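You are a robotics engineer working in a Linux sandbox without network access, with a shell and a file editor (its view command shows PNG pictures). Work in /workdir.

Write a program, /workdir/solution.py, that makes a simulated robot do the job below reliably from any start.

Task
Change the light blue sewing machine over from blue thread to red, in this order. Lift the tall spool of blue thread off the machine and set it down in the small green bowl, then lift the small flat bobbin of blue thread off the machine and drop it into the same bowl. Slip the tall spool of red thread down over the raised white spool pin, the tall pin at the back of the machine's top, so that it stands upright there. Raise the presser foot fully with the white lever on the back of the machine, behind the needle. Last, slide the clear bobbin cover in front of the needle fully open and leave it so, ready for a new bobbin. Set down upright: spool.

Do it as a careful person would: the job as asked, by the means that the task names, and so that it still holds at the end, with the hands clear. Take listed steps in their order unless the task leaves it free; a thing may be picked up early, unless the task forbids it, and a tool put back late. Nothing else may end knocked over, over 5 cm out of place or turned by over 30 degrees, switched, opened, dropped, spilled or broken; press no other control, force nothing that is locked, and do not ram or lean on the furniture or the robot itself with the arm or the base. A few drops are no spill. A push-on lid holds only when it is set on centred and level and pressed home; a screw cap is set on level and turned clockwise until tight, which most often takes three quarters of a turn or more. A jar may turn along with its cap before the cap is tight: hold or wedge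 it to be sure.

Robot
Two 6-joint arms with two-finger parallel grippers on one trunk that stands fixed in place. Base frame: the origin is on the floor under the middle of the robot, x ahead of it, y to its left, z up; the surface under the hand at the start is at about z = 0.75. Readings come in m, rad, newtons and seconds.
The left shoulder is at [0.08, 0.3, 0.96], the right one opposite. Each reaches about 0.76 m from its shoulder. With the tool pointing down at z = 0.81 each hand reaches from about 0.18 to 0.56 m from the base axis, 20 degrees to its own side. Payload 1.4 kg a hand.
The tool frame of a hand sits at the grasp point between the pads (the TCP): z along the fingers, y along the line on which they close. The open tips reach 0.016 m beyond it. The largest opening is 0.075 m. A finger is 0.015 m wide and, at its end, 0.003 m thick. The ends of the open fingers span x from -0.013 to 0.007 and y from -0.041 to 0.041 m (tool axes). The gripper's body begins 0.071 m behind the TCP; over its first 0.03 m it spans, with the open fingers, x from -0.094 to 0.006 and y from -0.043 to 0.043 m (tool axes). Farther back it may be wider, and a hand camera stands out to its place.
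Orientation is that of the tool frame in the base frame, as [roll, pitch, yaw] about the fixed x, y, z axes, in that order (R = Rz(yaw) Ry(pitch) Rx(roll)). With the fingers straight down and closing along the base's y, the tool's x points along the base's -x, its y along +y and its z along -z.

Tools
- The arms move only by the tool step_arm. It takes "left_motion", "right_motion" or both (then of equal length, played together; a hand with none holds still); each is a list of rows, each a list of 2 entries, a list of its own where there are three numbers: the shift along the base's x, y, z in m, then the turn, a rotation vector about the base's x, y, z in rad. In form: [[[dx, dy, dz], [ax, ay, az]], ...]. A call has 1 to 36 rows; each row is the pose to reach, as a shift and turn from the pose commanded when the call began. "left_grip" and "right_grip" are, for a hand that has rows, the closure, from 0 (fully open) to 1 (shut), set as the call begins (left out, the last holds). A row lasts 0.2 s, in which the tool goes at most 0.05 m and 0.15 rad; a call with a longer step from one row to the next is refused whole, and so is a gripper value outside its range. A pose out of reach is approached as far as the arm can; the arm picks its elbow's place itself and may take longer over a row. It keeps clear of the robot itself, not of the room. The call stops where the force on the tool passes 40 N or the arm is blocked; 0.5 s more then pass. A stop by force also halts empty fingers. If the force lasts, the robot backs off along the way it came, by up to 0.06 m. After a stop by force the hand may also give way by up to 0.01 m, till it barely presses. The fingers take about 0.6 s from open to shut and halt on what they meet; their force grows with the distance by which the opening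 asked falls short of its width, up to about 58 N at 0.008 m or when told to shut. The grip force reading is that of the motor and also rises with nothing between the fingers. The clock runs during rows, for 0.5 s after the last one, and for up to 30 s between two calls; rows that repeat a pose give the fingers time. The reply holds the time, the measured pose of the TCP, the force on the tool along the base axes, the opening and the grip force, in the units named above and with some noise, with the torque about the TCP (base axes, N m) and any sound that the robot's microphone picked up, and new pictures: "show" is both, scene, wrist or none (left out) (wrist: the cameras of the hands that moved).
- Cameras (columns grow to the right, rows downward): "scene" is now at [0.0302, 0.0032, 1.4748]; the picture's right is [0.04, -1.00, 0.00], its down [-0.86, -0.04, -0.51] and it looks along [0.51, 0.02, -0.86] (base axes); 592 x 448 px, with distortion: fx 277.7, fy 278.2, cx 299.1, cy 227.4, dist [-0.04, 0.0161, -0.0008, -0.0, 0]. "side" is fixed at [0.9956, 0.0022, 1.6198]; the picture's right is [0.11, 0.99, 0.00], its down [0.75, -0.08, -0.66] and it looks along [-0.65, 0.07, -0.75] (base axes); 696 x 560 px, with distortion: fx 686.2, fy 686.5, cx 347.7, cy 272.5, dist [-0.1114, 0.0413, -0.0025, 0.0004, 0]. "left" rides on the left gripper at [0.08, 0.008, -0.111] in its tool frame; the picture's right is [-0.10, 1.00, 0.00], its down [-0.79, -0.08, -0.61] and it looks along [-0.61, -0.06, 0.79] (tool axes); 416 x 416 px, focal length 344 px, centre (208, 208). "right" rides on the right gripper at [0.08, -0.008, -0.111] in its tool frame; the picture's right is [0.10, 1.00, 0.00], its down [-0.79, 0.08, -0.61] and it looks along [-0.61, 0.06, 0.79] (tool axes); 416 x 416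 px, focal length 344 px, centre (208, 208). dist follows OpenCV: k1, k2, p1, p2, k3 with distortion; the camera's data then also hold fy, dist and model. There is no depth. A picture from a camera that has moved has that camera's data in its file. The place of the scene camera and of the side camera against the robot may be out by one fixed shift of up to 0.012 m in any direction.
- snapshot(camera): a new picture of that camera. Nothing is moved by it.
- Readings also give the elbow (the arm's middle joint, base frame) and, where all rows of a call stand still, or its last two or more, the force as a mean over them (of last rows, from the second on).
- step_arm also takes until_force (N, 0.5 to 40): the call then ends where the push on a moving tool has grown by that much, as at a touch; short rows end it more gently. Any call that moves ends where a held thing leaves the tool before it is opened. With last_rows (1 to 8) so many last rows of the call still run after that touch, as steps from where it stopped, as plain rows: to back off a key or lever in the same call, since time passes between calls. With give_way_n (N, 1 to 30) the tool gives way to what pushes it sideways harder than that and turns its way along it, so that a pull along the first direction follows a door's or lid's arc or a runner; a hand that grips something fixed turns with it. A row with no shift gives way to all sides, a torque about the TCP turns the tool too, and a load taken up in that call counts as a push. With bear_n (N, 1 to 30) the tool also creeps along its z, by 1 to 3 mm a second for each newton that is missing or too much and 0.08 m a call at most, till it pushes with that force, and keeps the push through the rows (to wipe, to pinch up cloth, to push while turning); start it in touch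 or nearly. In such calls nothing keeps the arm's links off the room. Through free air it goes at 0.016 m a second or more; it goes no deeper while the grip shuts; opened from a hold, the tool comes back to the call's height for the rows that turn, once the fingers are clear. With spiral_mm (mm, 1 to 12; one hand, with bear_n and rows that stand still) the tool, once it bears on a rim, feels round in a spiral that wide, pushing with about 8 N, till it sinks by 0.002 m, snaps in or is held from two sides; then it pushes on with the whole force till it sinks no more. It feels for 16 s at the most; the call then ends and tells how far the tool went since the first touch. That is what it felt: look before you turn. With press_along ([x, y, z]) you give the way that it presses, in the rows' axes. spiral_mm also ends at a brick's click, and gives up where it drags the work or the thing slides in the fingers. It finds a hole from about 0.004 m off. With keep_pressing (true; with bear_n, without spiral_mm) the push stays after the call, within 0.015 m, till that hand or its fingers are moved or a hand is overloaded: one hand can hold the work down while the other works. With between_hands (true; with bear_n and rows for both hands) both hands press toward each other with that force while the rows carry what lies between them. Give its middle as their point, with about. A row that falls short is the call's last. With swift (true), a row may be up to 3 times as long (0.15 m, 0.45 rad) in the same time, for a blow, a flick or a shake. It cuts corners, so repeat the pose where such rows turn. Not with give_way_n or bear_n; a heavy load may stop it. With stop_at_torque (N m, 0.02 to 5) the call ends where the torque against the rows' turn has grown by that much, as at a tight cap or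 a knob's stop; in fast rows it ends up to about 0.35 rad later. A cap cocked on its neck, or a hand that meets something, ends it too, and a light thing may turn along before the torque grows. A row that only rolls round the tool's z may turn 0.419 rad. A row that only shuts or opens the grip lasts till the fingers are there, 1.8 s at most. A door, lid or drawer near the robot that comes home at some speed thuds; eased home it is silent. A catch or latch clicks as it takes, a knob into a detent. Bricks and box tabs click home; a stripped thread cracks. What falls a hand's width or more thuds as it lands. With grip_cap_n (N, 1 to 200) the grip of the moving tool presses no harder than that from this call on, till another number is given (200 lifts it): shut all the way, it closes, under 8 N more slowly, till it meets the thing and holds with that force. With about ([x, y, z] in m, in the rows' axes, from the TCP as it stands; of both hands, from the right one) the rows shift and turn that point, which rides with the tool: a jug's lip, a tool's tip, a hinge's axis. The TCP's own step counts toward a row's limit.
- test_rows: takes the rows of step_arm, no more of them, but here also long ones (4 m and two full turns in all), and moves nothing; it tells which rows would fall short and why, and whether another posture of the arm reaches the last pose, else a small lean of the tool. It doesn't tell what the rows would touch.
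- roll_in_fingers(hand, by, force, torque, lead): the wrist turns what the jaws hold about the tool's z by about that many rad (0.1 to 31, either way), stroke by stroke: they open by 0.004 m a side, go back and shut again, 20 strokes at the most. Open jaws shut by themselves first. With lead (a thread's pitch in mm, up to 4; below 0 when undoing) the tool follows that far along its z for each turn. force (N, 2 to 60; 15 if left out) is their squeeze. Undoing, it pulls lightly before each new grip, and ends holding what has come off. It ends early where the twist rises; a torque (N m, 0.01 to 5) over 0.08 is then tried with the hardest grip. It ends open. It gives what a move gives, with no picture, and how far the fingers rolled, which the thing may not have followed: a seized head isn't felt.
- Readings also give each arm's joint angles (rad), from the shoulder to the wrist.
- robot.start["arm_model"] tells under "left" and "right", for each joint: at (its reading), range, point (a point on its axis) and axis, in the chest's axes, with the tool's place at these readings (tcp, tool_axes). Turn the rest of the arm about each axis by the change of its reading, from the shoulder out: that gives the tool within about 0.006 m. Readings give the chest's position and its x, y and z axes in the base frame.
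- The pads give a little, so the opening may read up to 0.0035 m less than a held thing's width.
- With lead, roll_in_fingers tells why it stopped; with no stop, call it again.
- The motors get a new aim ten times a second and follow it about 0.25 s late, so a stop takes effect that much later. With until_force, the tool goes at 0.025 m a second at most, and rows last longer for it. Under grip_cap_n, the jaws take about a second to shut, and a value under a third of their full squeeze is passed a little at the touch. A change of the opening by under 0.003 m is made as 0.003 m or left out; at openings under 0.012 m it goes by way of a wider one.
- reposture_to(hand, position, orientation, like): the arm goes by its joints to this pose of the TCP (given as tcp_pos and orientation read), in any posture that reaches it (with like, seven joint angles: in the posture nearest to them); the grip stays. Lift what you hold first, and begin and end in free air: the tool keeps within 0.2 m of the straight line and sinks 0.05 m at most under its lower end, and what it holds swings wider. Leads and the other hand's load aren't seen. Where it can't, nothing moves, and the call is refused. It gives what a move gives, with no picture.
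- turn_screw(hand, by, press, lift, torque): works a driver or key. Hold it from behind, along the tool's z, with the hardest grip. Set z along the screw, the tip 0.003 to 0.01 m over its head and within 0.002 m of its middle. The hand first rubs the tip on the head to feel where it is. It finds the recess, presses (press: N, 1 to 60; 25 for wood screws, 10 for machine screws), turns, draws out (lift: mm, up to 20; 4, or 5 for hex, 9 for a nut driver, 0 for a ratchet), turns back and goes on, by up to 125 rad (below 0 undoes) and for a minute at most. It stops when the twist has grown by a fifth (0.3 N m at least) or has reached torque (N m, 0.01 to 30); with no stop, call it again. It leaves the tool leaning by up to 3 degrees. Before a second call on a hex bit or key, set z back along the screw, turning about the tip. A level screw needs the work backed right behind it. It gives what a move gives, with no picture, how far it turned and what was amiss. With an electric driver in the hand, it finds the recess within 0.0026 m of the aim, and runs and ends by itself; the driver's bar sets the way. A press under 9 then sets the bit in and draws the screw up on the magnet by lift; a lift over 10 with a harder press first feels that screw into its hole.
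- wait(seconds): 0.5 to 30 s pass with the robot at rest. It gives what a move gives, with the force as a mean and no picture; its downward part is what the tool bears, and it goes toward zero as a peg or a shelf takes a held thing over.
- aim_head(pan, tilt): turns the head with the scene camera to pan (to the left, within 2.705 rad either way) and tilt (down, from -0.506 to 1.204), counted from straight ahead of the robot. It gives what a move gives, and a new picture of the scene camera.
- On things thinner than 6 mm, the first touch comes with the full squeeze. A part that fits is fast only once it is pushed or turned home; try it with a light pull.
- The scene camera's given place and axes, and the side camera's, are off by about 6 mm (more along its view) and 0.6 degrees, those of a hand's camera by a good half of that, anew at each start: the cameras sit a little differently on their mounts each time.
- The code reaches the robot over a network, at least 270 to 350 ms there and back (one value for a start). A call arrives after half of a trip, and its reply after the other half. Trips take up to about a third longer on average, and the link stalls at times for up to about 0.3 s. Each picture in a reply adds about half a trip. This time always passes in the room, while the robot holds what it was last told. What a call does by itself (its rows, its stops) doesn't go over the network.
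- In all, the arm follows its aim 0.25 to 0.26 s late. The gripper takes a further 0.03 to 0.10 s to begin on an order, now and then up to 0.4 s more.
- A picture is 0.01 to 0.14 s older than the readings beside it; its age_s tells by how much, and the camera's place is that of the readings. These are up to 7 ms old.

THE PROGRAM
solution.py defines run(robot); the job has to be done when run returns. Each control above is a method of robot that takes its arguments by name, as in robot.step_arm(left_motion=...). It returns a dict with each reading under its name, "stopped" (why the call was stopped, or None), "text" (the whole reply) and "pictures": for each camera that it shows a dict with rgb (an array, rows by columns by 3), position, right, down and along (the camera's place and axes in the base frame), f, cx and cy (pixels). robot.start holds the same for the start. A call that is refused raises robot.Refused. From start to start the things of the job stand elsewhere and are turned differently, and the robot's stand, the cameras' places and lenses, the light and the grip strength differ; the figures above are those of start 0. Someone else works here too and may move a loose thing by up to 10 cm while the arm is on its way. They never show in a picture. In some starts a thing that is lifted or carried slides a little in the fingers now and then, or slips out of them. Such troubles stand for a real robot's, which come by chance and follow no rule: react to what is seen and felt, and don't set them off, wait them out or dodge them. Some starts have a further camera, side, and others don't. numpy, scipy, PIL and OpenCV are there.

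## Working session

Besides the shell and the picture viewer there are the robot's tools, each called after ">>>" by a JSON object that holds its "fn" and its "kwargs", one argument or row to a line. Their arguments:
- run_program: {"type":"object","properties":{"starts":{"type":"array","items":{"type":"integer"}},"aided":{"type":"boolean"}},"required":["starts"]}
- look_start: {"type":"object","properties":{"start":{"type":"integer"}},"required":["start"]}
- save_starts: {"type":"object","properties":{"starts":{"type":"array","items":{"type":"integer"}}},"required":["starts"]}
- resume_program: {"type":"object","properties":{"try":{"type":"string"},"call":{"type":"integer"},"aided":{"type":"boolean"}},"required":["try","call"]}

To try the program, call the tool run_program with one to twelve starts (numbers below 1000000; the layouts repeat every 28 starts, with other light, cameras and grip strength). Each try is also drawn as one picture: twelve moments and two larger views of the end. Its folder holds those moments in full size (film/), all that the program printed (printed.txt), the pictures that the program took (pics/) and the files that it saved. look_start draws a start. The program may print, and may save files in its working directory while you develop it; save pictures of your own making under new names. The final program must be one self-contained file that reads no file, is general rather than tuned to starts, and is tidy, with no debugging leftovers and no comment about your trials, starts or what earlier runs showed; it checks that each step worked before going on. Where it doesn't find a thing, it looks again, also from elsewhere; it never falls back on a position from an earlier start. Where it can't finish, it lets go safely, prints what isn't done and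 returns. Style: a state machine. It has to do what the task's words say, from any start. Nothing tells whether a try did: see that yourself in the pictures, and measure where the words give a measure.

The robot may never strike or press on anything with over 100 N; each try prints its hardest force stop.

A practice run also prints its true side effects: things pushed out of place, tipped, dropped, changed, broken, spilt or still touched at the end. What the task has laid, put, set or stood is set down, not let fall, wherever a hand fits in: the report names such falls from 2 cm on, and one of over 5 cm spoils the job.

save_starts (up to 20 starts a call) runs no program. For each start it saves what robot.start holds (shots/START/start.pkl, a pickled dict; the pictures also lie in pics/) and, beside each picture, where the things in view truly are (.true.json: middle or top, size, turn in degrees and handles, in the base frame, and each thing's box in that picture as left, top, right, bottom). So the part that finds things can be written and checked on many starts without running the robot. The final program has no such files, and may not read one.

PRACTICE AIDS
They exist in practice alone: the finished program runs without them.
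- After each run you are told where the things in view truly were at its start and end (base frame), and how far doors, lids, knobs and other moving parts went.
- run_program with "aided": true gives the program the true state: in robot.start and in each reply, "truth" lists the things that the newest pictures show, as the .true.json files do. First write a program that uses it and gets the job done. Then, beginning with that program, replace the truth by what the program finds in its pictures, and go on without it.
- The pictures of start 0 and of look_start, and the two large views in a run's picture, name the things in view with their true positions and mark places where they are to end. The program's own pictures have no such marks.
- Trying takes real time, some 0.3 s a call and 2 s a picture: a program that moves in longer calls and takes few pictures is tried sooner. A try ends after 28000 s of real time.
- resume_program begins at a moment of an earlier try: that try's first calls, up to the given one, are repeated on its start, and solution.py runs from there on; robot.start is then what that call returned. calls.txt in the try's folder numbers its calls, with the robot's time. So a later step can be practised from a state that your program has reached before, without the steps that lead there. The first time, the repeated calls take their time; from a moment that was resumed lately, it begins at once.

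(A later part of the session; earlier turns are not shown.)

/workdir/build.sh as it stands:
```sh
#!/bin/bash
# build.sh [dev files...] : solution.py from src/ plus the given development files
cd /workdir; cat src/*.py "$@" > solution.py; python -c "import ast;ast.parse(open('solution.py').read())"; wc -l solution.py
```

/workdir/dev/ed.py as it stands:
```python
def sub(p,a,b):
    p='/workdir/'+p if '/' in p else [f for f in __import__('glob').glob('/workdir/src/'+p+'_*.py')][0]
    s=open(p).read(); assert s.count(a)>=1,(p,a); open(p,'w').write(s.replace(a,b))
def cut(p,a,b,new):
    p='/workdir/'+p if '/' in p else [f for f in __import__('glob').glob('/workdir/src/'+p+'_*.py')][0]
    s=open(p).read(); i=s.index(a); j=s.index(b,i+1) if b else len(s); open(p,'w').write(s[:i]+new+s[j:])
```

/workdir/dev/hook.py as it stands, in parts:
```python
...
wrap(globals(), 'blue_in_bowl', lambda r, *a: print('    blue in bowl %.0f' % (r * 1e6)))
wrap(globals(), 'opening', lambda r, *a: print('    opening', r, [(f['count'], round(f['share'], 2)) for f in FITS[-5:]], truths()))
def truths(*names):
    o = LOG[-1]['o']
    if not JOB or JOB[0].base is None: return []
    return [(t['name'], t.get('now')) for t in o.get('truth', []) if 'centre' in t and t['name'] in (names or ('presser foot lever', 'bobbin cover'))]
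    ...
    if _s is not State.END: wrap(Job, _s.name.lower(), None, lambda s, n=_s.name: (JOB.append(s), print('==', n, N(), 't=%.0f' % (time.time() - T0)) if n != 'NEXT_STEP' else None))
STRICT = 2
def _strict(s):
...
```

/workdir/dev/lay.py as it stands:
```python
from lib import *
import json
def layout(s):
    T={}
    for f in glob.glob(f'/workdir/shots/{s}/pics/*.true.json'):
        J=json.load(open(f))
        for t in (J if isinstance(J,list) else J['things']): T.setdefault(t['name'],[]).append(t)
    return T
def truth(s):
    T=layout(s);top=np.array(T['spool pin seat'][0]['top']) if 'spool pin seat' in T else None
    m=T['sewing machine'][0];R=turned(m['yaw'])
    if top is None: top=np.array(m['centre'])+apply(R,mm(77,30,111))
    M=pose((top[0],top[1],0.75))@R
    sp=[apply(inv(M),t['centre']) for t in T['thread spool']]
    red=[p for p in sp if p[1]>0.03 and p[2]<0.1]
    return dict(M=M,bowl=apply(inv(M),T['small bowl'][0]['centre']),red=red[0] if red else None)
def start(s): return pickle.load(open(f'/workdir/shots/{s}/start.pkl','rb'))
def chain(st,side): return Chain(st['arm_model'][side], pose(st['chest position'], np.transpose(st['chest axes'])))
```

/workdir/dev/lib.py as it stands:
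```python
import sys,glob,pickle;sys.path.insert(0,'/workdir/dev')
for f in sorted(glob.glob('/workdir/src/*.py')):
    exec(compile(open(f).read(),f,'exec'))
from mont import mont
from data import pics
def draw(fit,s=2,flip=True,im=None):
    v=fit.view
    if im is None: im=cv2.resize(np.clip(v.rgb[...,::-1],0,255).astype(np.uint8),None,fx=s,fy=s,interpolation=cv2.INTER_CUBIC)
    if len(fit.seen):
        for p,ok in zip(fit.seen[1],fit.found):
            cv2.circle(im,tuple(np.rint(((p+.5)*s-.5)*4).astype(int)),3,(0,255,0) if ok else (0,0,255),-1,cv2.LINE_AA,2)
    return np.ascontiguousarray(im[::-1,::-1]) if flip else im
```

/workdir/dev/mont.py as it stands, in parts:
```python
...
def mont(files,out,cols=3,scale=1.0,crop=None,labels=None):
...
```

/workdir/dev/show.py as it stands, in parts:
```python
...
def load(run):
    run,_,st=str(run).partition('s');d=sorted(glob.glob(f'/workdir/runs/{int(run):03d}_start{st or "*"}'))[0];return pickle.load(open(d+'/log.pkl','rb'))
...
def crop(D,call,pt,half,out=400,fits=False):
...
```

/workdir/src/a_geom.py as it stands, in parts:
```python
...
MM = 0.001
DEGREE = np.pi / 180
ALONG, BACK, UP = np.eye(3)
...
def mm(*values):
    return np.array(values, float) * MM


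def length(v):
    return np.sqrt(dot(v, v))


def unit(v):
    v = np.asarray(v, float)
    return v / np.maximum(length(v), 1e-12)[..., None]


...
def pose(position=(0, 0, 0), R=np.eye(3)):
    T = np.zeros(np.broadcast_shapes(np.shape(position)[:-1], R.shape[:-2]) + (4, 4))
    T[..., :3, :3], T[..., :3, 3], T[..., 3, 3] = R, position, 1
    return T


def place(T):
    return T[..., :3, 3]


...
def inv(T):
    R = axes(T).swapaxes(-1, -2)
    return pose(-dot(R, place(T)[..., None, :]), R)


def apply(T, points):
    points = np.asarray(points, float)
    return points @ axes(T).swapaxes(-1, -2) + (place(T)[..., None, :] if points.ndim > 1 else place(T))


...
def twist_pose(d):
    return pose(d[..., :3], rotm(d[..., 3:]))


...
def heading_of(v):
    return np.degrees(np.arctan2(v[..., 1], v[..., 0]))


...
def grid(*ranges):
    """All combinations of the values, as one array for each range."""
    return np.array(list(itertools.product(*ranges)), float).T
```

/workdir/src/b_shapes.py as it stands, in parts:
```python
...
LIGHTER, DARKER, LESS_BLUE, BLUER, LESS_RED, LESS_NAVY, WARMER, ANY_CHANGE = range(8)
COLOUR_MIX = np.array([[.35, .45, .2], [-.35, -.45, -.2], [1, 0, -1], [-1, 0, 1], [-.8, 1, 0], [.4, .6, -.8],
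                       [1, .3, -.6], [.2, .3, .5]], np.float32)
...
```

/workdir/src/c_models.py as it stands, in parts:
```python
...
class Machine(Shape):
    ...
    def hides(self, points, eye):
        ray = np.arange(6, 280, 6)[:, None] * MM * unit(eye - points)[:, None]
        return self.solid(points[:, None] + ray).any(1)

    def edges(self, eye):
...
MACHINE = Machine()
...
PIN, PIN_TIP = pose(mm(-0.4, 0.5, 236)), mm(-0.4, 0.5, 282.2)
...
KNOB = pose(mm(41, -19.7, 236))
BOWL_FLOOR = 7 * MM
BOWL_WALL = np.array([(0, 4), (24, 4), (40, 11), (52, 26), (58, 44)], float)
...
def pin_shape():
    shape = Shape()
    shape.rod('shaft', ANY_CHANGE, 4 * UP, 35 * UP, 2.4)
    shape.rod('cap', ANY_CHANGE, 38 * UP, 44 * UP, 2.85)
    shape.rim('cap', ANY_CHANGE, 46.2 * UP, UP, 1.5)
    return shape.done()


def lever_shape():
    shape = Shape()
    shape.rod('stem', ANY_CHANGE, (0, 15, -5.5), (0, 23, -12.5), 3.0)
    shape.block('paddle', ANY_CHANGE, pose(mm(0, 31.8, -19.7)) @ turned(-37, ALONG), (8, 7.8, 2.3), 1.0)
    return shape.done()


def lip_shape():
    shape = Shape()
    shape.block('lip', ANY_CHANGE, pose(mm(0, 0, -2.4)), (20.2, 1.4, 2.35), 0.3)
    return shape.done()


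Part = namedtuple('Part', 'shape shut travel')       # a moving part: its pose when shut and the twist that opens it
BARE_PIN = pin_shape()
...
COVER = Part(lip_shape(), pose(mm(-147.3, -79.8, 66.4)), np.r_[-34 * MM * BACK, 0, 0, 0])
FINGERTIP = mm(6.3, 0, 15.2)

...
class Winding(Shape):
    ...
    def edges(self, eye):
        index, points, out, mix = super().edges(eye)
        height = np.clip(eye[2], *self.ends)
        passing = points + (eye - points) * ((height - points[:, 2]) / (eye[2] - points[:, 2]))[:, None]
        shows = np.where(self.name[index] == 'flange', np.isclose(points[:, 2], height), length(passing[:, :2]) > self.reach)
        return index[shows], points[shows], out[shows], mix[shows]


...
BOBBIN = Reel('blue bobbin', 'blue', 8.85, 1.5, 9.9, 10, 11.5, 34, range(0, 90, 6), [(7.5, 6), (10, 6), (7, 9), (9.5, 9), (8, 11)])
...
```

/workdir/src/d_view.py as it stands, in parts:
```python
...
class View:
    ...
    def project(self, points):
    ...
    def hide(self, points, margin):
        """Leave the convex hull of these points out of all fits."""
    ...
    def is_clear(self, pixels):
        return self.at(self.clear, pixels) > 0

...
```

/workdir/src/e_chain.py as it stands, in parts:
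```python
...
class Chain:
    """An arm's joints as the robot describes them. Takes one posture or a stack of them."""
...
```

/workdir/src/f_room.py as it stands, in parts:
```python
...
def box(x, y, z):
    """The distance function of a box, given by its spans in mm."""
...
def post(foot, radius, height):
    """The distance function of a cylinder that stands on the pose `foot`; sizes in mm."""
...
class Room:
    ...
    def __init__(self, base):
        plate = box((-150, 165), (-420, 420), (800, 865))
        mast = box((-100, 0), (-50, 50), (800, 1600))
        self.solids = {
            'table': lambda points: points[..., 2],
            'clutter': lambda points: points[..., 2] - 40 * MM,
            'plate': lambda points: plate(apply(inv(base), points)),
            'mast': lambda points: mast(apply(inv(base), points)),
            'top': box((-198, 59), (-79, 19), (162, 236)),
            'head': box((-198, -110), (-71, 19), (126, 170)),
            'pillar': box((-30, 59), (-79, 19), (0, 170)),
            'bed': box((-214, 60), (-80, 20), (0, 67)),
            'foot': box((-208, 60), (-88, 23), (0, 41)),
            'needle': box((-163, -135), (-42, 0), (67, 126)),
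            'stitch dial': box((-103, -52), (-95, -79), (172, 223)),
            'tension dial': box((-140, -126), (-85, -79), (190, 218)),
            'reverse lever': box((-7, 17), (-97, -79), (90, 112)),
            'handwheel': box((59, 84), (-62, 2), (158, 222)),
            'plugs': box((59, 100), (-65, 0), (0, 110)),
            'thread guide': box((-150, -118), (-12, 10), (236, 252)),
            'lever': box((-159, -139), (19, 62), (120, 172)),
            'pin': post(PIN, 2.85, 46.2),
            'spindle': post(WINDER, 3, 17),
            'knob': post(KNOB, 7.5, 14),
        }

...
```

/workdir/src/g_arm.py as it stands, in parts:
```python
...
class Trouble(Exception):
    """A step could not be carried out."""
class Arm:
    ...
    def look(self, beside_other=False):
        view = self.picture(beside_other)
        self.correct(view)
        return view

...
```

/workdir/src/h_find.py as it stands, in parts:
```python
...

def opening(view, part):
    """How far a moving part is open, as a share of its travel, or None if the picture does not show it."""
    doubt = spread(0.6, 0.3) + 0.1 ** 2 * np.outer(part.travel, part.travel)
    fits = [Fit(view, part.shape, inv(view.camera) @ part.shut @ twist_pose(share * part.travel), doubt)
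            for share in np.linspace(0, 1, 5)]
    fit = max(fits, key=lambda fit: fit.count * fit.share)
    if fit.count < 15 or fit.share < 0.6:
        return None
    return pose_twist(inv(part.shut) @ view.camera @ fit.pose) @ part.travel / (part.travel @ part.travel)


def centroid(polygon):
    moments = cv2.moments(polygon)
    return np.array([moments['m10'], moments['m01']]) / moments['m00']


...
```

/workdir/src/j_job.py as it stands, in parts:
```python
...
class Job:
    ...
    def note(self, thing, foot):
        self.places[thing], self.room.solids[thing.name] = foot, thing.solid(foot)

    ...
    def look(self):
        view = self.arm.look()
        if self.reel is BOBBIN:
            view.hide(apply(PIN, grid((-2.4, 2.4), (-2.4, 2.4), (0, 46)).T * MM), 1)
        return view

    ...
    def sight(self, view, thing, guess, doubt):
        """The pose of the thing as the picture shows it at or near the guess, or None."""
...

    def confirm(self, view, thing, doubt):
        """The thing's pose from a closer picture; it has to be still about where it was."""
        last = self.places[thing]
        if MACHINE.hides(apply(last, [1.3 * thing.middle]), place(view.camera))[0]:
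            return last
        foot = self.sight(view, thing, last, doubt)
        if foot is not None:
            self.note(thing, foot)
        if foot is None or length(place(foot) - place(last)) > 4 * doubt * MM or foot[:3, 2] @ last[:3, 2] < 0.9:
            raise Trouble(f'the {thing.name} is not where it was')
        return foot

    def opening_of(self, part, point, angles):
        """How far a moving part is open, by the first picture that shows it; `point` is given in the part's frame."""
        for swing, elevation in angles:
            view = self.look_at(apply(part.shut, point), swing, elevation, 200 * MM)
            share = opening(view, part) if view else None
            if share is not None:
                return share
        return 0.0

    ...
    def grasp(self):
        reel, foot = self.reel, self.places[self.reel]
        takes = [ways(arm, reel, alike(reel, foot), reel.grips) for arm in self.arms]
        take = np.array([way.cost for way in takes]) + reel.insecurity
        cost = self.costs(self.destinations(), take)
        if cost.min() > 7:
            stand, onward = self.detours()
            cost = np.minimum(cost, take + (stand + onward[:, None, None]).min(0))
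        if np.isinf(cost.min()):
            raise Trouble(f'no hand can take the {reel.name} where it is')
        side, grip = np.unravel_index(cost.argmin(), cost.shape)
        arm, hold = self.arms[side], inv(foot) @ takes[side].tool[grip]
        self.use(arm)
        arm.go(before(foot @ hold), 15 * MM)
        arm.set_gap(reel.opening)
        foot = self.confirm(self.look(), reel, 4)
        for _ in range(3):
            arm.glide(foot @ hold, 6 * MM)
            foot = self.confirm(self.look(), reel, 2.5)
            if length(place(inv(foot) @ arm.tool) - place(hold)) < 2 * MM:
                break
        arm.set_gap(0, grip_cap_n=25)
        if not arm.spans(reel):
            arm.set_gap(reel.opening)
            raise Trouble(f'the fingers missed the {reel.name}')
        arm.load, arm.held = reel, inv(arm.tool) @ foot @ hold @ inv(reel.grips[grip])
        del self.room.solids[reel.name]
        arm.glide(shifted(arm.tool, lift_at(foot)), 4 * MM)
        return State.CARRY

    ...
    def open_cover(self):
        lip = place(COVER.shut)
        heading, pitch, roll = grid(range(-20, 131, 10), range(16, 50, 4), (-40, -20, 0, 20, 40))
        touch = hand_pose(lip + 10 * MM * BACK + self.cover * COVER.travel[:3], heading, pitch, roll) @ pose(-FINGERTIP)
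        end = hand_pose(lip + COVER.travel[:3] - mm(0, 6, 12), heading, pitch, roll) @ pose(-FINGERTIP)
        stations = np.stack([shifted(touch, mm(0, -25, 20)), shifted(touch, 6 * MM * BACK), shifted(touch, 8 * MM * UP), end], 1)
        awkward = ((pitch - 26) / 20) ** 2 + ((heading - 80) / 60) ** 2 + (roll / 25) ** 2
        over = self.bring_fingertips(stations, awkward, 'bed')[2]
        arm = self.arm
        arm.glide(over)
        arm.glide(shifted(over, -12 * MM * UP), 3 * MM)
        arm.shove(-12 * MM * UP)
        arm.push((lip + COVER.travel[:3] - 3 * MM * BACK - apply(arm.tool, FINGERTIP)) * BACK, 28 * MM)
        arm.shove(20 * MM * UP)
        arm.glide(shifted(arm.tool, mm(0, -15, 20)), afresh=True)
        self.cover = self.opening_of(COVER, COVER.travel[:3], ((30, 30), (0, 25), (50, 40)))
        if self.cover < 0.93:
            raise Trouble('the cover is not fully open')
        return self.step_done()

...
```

```bash
cd /workdir/dev && cat > /tmp/t.py <<'E'
from ed import *
cut('h','def opening(view, part):','def centroid','''def contrast(view, shape, T):
    """How well a shape at the pose T stands out from its surroundings, in the same way on all of its sides."""
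    T = inv(view.camera) @ T
    _, points, out, _ = shape.edges(place(inv(T)))
    pixels = view.project(apply(T, points))
    normals = unit(view.project(apply(T, points + 0.1 * MM * out)) - pixels)
    if view.is_clear(pixels + 2 * normals).mean() < 0.8:
        return 0.0
    across = np.array([-2.2, -1.2, 1.5, 2.5])[:, None] * normals[:, None, None]
    colours = np.log(view.colours(pixels[:, None, None] + grid((-.7, 0, .7), (-.7, 0, .7)).T[:, None] + across) + 20)
    rise = np.clip((colours[:, :, 2:].mean(2) - colours[:, :, :2].mean(2)) @ COLOUR_MIX[np.unique(shape.mix)].T, -0.1, 0.1)
    sides = np.rint((heading_of(normals) - np.median(heading_of(normals) % 90)) / 90) % 4
    by_side = np.array([rise[sides == side].mean(0) for side in np.unique(sides)])
    return (by_side.mean(0) + by_side.min(0)).max()


def opening(view, part):
    """How far a moving part is open, as a share of its travel, or None if the picture does not tell."""
    shares = np.linspace(0, 1.1, 34)
    scores = np.array([contrast(view, part, part.shut @ twist_pose(share * part.travel)) for share in shares])
    best = scores.argmax()
    rival = scores[np.abs(shares - shares[best]) > 0.15].max()
    return shares[best] if scores[best] > max(part.faintest, 1.5 * rival) else None


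''')
sub('h','def contrast(view, shape, T):\n    """How well a shape at','def contrast(view, part, T):\n    """How well a moving part at')
sub('h','_, points, out, _ = shape.edges','_, points, out, _ = part.shape.edges')
sub('h','COLOUR_MIX[np.unique(shape.mix)].T','COLOUR_MIX[part.mixes].T')
cut('c',"Part = namedtuple","FINGERTIP =",'''# A moving part: its pose when shut, the twist that opens it, how its surroundings may differ and by how much at least.
Part = namedtuple('Part', 'shape shut travel mixes faintest')
LEVER = Part(lever_shape(), pose(mm(-149, 16, 150)), np.r_[0, 0, 0, 55 * DEGREE * ALONG],
             [LIGHTER, DARKER, LESS_BLUE, BLUER], 0.06)
COVER = Part(lip_shape(), pose(mm(-147.3, -80.5, 66.4)), np.r_[-34 * MM * BACK, 0, 0, 0], [LIGHTER, BLUER], 0.11)
BARE_PIN = pin_shape()
''')
sub('j','- 3 * MM * BACK - apply(arm.tool, FINGERTIP)','- 2.5 * MM * BACK - apply(arm.tool, FINGERTIP)')
sub('f',"            'spindle':","            'pin cap': post(pose(PIN_TIP - 5 * MM * UP), 6, 9),\n            'spindle':")
sub('f',"box((-150, -118), (-12, 10), (236, 252))","box(*THREAD_GUIDE)")
sub('c',"BOWL_FLOOR = 7 * MM","THREAD_GUIDE = (-150, -118), (-12, 10), (236, 252)\nBOWL_FLOOR = 7 * MM")
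sub('j',"""        view = self.arm.look()
        if self.reel is BOBBIN:""","""        view = self.arm.look()
        view.hide(grid(*THREAD_GUIDE).T * MM, 0)
        if self.reel is BOBBIN:""")
E
python < /tmp/t.py; cat > /tmp/t.py <<'E'
from show import *
D=load('19');print([t for t in D['log'][116]['o']['truth'] if 'cover' in t['name']])
mont([crop(D,116,mm(-147,-85,64),55,400)],'/tmp/m.png',1,1)
E
python < /tmp/t.py; time python fake.py 0,1,3,4,7,14,20 -7,0,7
```

```text
[{'name': 'bobbin cover', 'centre': [0.453, 0.059, 0.816], 'handles': [[0.453, 0.043, 0.817]], 'moves': 'slides', 'axis': [0.0, -1.0, 0.0], 'now': 0.0, 'shut_open': [0.0, 0.034]}]
0 -7.0 L direct 2.3(2.3) h-20 p32 g2 2s | R via2 9.0(inf) h50 p-0 g3 13s | L direct 2.2(2.2) h-10 p32 g2 2s
0 0.0 L direct 2.1(2.1) h-20 p32 g2 3s | R direct 5.1(5.1) h40 p24 g3 1s | L direct 1.9(1.9) h-30 p36 g2 1s
0 7.0 L direct 2.1(2.1) h-20 p36 g2 2s | R direct 4.9(4.9) h40 p24 g3 2s | L direct 1.9(1.9) h-30 p36 g2 1s
1 -7.0 L via4 3.4(inf) h-30 p-0 g2 15s | R via4 9.0(inf) h50 p-0 g3 10s | L via4 3.8(inf) h-20 p32 g2 11s
1 0.0 R via4 3.3(8.3) h70 p-0 g2 18s | R direct 6.1(6.1) h40 p24 g3 1s | L via4 3.3(inf) h-20 p36 g2 14s
1 7.0 R via4 3.2(7.3) h70 p4 g2 18s | R direct 6.1(6.1) h40 p24 g3 1s | L via4 3.2(inf) h-20 p36 g2 15s
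3 -7.0 L via4 3.8(inf) h-30 p-0 g2 14s | R direct 7.1(7.1) h30 p24 g3 11s | L direct inf(inf) h0 p-0 g0 11s
3 0.0 R direct 4.2(4.2) h20 p28 g3 1s | R direct 6.4(6.4) h40 p24 g3 1s | L via4 5.3(inf) h-40 p32 g3 14s
3 7.0 R direct 4.0(4.0) h40 p28 g3 1s | R direct 7.6(7.6) h40 p30 g3 12s | L via4 5.1(inf) h-50 p32 g3 13s
4 -7.0 L direct 2.0(2.0) h-30 p36 g2 2s | L direct inf(inf) h0 p-0 g0 10s | L direct 1.8(1.8) h0 p36 g2 1s
4 0.0 L direct 1.9(1.9) h-30 p40 g2 3s | L direct 6.4(6.4) h20 p36 g2 1s | L direct 1.8(1.8) h-40 p36 g2 2s
4 7.0 L direct 1.9(1.9) h-30 p44 g2 3s | L direct 6.4(6.4) h20 p36 g2 1s | L direct 1.8(1.8) h-40 p36 g2 2s
7 -7.0 L via4 3.3(inf) h-20 p4 g2 12s | R via4 9.0(inf) h50 p-0 g3 11s | L via4 3.5(inf) h-10 p36 g2 11s
7 0.0 L via2 3.1(inf) h-30 p12 g2 18s | R direct 6.4(6.4) h40 p24 g3 1s | L via2 3.1(inf) h-10 p36 g2 13s
7 7.0 L via2 3.1(inf) h-30 p12 g2 15s | R direct 6.9(6.9) h40 p24 g3 1s | L via2 3.0(inf) h-10 p36 g2 12s
14 -7.0 L via4 4.1(inf) h-30 p-0 g2 9s | L direct inf(inf) h0 p-0 g0 7s | L direct inf(inf) h0 p-0 g0 10s
14 0.0 L via4 3.4(inf) h-20 p4 g2 10s | R via4 9.2(inf) h50 p-0 g3 9s | L via4 4.1(inf) h-10 p32 g2 11s
14 7.0 L via4 3.4(inf) h-20 p4 g2 13s | R via4 9.2(inf) h50 p-0 g3 11s | L via4 3.9(inf) h-10 p32 g2 9s
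20 -7.0 L direct inf(inf) h0 p-0 g0 10s | R via4 11.6(inf) h40 p-0 g4 9s | L direct inf(inf) h0 p-0 g0 8s
20 0.0 L via4 3.6(inf) h-30 p-0 g2 11s | R via4 8.7(inf) h40 p6 g1 9s | L via4 7.8(inf) h-20 p28 g4 12s
20 7.0 L via4 3.6(inf) h-30 p-0 g2 12s | R via4 8.7(inf) h40 p6 g1 10s | L via4 6.6(inf) h-20 p28 g4 8s
real	8m38.756s
user	8m35.873s
sys	0m2.900s
```

View /tmp/m.png

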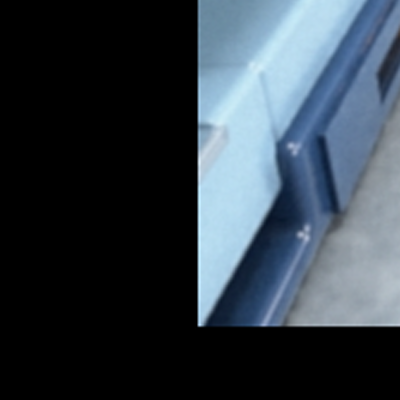

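```bash
cd /workdir/dev && grep -H "offsets" ../runs/023_*/out.txt | cut -c12-100; head -30 errfit.py; ls ../shots/5 ../shots/5/pics; python - <<'E'
from lay import *
st=start(0);m=st['arm_model']['left'];print(m['range']);c=Chain(m,pose(st['chest position']));print(c.straight_elbow,c.points)
E
```

```text
_start1/out.txt:  offsets right [ 0.1  0.4  0.2 -0.8  1.8 -2.4]
_start1/out.txt:  offsets left [ 0.1  0.2 -0.1 -0.2 -0.7  0.2]
_start21/out.txt:  offsets right [0.3 0.2 0.2 0.5 2.2 0.8]
_start21/out.txt:  offsets left [-0.1 -0.1 -0.   4.4 -1.2  0.8]
_start26/out.txt:  offsets right [-0.3  0.5  0.4 -1.7 -0.2  3.1]
_start26/out.txt:  offsets left [ 0.3  0.1  0.  -6.9 -0.1 -0.5]
_start38/out.txt:  offsets right [ 0.2 -0.  -0.1 -0.5 -0.8  2.7]
_start38/out.txt:  offsets left [-0.4  0.1  0.3  8.  -1.   1.1]
_start4/out.txt:  offsets right [-0.3  0.4  0.  -1.1  0.4 -0.6]
_start4/out.txt:  offsets left [-0.  -0.1  0.  -0.8 -1.   4.5]
_start7/out.txt:  offsets right [ 0.2  0.1  0.  -4.3  1.3  1.9]
_start7/out.txt:  offsets left [ 0.1  0.3  0.1 -2.5 -0.1  2.3]
from lib import *
from kin import Kin
from scipy.optimize import least_squares
P=pics('004_start38');PS=pickle.load(open('/workdir/dev/poses38.pkl','rb'))
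st=P[0]['o'];K={h:Kin(st['arm_model'][h],np.array(st['chest position'])) for h in('left','right')}
for h in K:
  D=[];
  for i,(T,H) in PS.items():
    if P[i]['cam']!=h or i==32:continue
    o=P[i]['o'];q=np.array(o[h+'_joint angles'])[Kin.J];p,Rt,Pj,A,J=K[h].fk(q,True)
    C=np.linalg.inv(H+np.eye(6))+adjoint(inv(T))@spread(.4,.06)@adjoint(inv(T)).T
    tau=J.T@np.r_[o[h+'_contact_force'],o[h+'_moment']]
    D.append((i,View(P[i]['p']).camera,p,Pj,A,T,np.linalg.cholesky(np.linalg.inv(C)).T,tau,q))
  def model(x,mode,raw=False):
    out=[]
    for i,C,p,Pj,A,T,W,tau,q in D:
        C=C@twist_pose(x[6:12]);dq=x[:6].copy()
        if 'sag' in mode:
            c=(p+Pj[5])/2;dq+=x[12:18]*np.array([np.cross(c-Pj[j],[0,0,-1])@A[j] for j in range(6)])
        if 'fric' in mode: dq+=x[24:30]*tau
        if 'gain' in mode: dq+=x[30:36]*(q-K[h].at)
        for j in range(5,-1,-1):
            r=rotm(A[j]*dq[j]);C=pose(Pj[j]-r@Pj[j],r)@C
        M=pose([.65,-.033,.75])
        if 'base' in mode: M=M@twist_pose(x[18:24])
        e=pose_twist(inv(T)@inv(C)@M)
        out.append(pose_twist(inv(C)@M@inv(T))*[1e3,1e3,1e3,57.3,57.3,57.3] if raw else W@e)
    return np.array(out)
  sig=np.r_[[.08]*6,.002,.002,.004,[.006]*3,[.1]*6,[.01]*6,[.01]*6,[.02]*6]
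  for mode in('','sag','fric','gain','base','sag base fric gain'):
../shots/5:
pics
start.pkl

../shots/5/pics:
000_left.json
000_left.png
000_left.true.json
000_right.json
000_right.png
000_right.true.json
000_scene.json
000_scene.png
000_scene.true.json
000_side.json
000_side.png
000_side.true.json
[[-2.58309, 3.01942], [-1.53589, 2.05949], [0.0, 0.0], [0.03491, 3.05433], [-1.53589, 1.53589], [0.03491, 3.10669], [-2.05949, 2.05949]]
0.2399147392375438 [[0.06   0.3    0.919 ]
 [0.08   0.2999 0.9599]
 [0.1983 0.2994 1.1959]
 [0.4408 0.2983 1.1261]
 [0.4804 0.2982 1.0522]
 [0.441  0.2985 1.0168]]
```

```bash
cd /workdir/dev && cat > /tmp/t.py <<'E'
from ed import *
cut('j',"    def confirm(self","    def opening_of",'''    def confirm(self, view, thing, doubt, must_show=True):
        """The thing's pose from a closer picture; it has to be still about where it was."""
        last = self.places[thing]
        foot = self.sight(view, thing, last, doubt)
        if foot is not None:
            self.note(thing, foot)
        elif not must_show or MACHINE.hides(apply(last, [thing.middle]), place(view.camera))[0]:
            return last
        if foot is None or length(place(foot) - place(last)) > 4 * doubt * MM or foot[:3, 2] @ last[:3, 2] < 0.9:
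            raise Trouble(f'the {thing.name} is not where it was')
        return foot

''')
sub('j',"foot = self.confirm(self.look(), reel, 2.5)","foot = self.confirm(self.look(), reel, 2.5, must_show=False)")
sub('dev/hook.py',"r, [(f['count'], round(f['share'], 2)) for f in FITS[-5:]], truths()","r, truths()")
sub('dev/hook.py',"STRICT = 2","STRICT = 3")
E
python < /tmp/t.py; cd .. && ./build.sh dev/hook.py
```

```text
1942 solution.py
```

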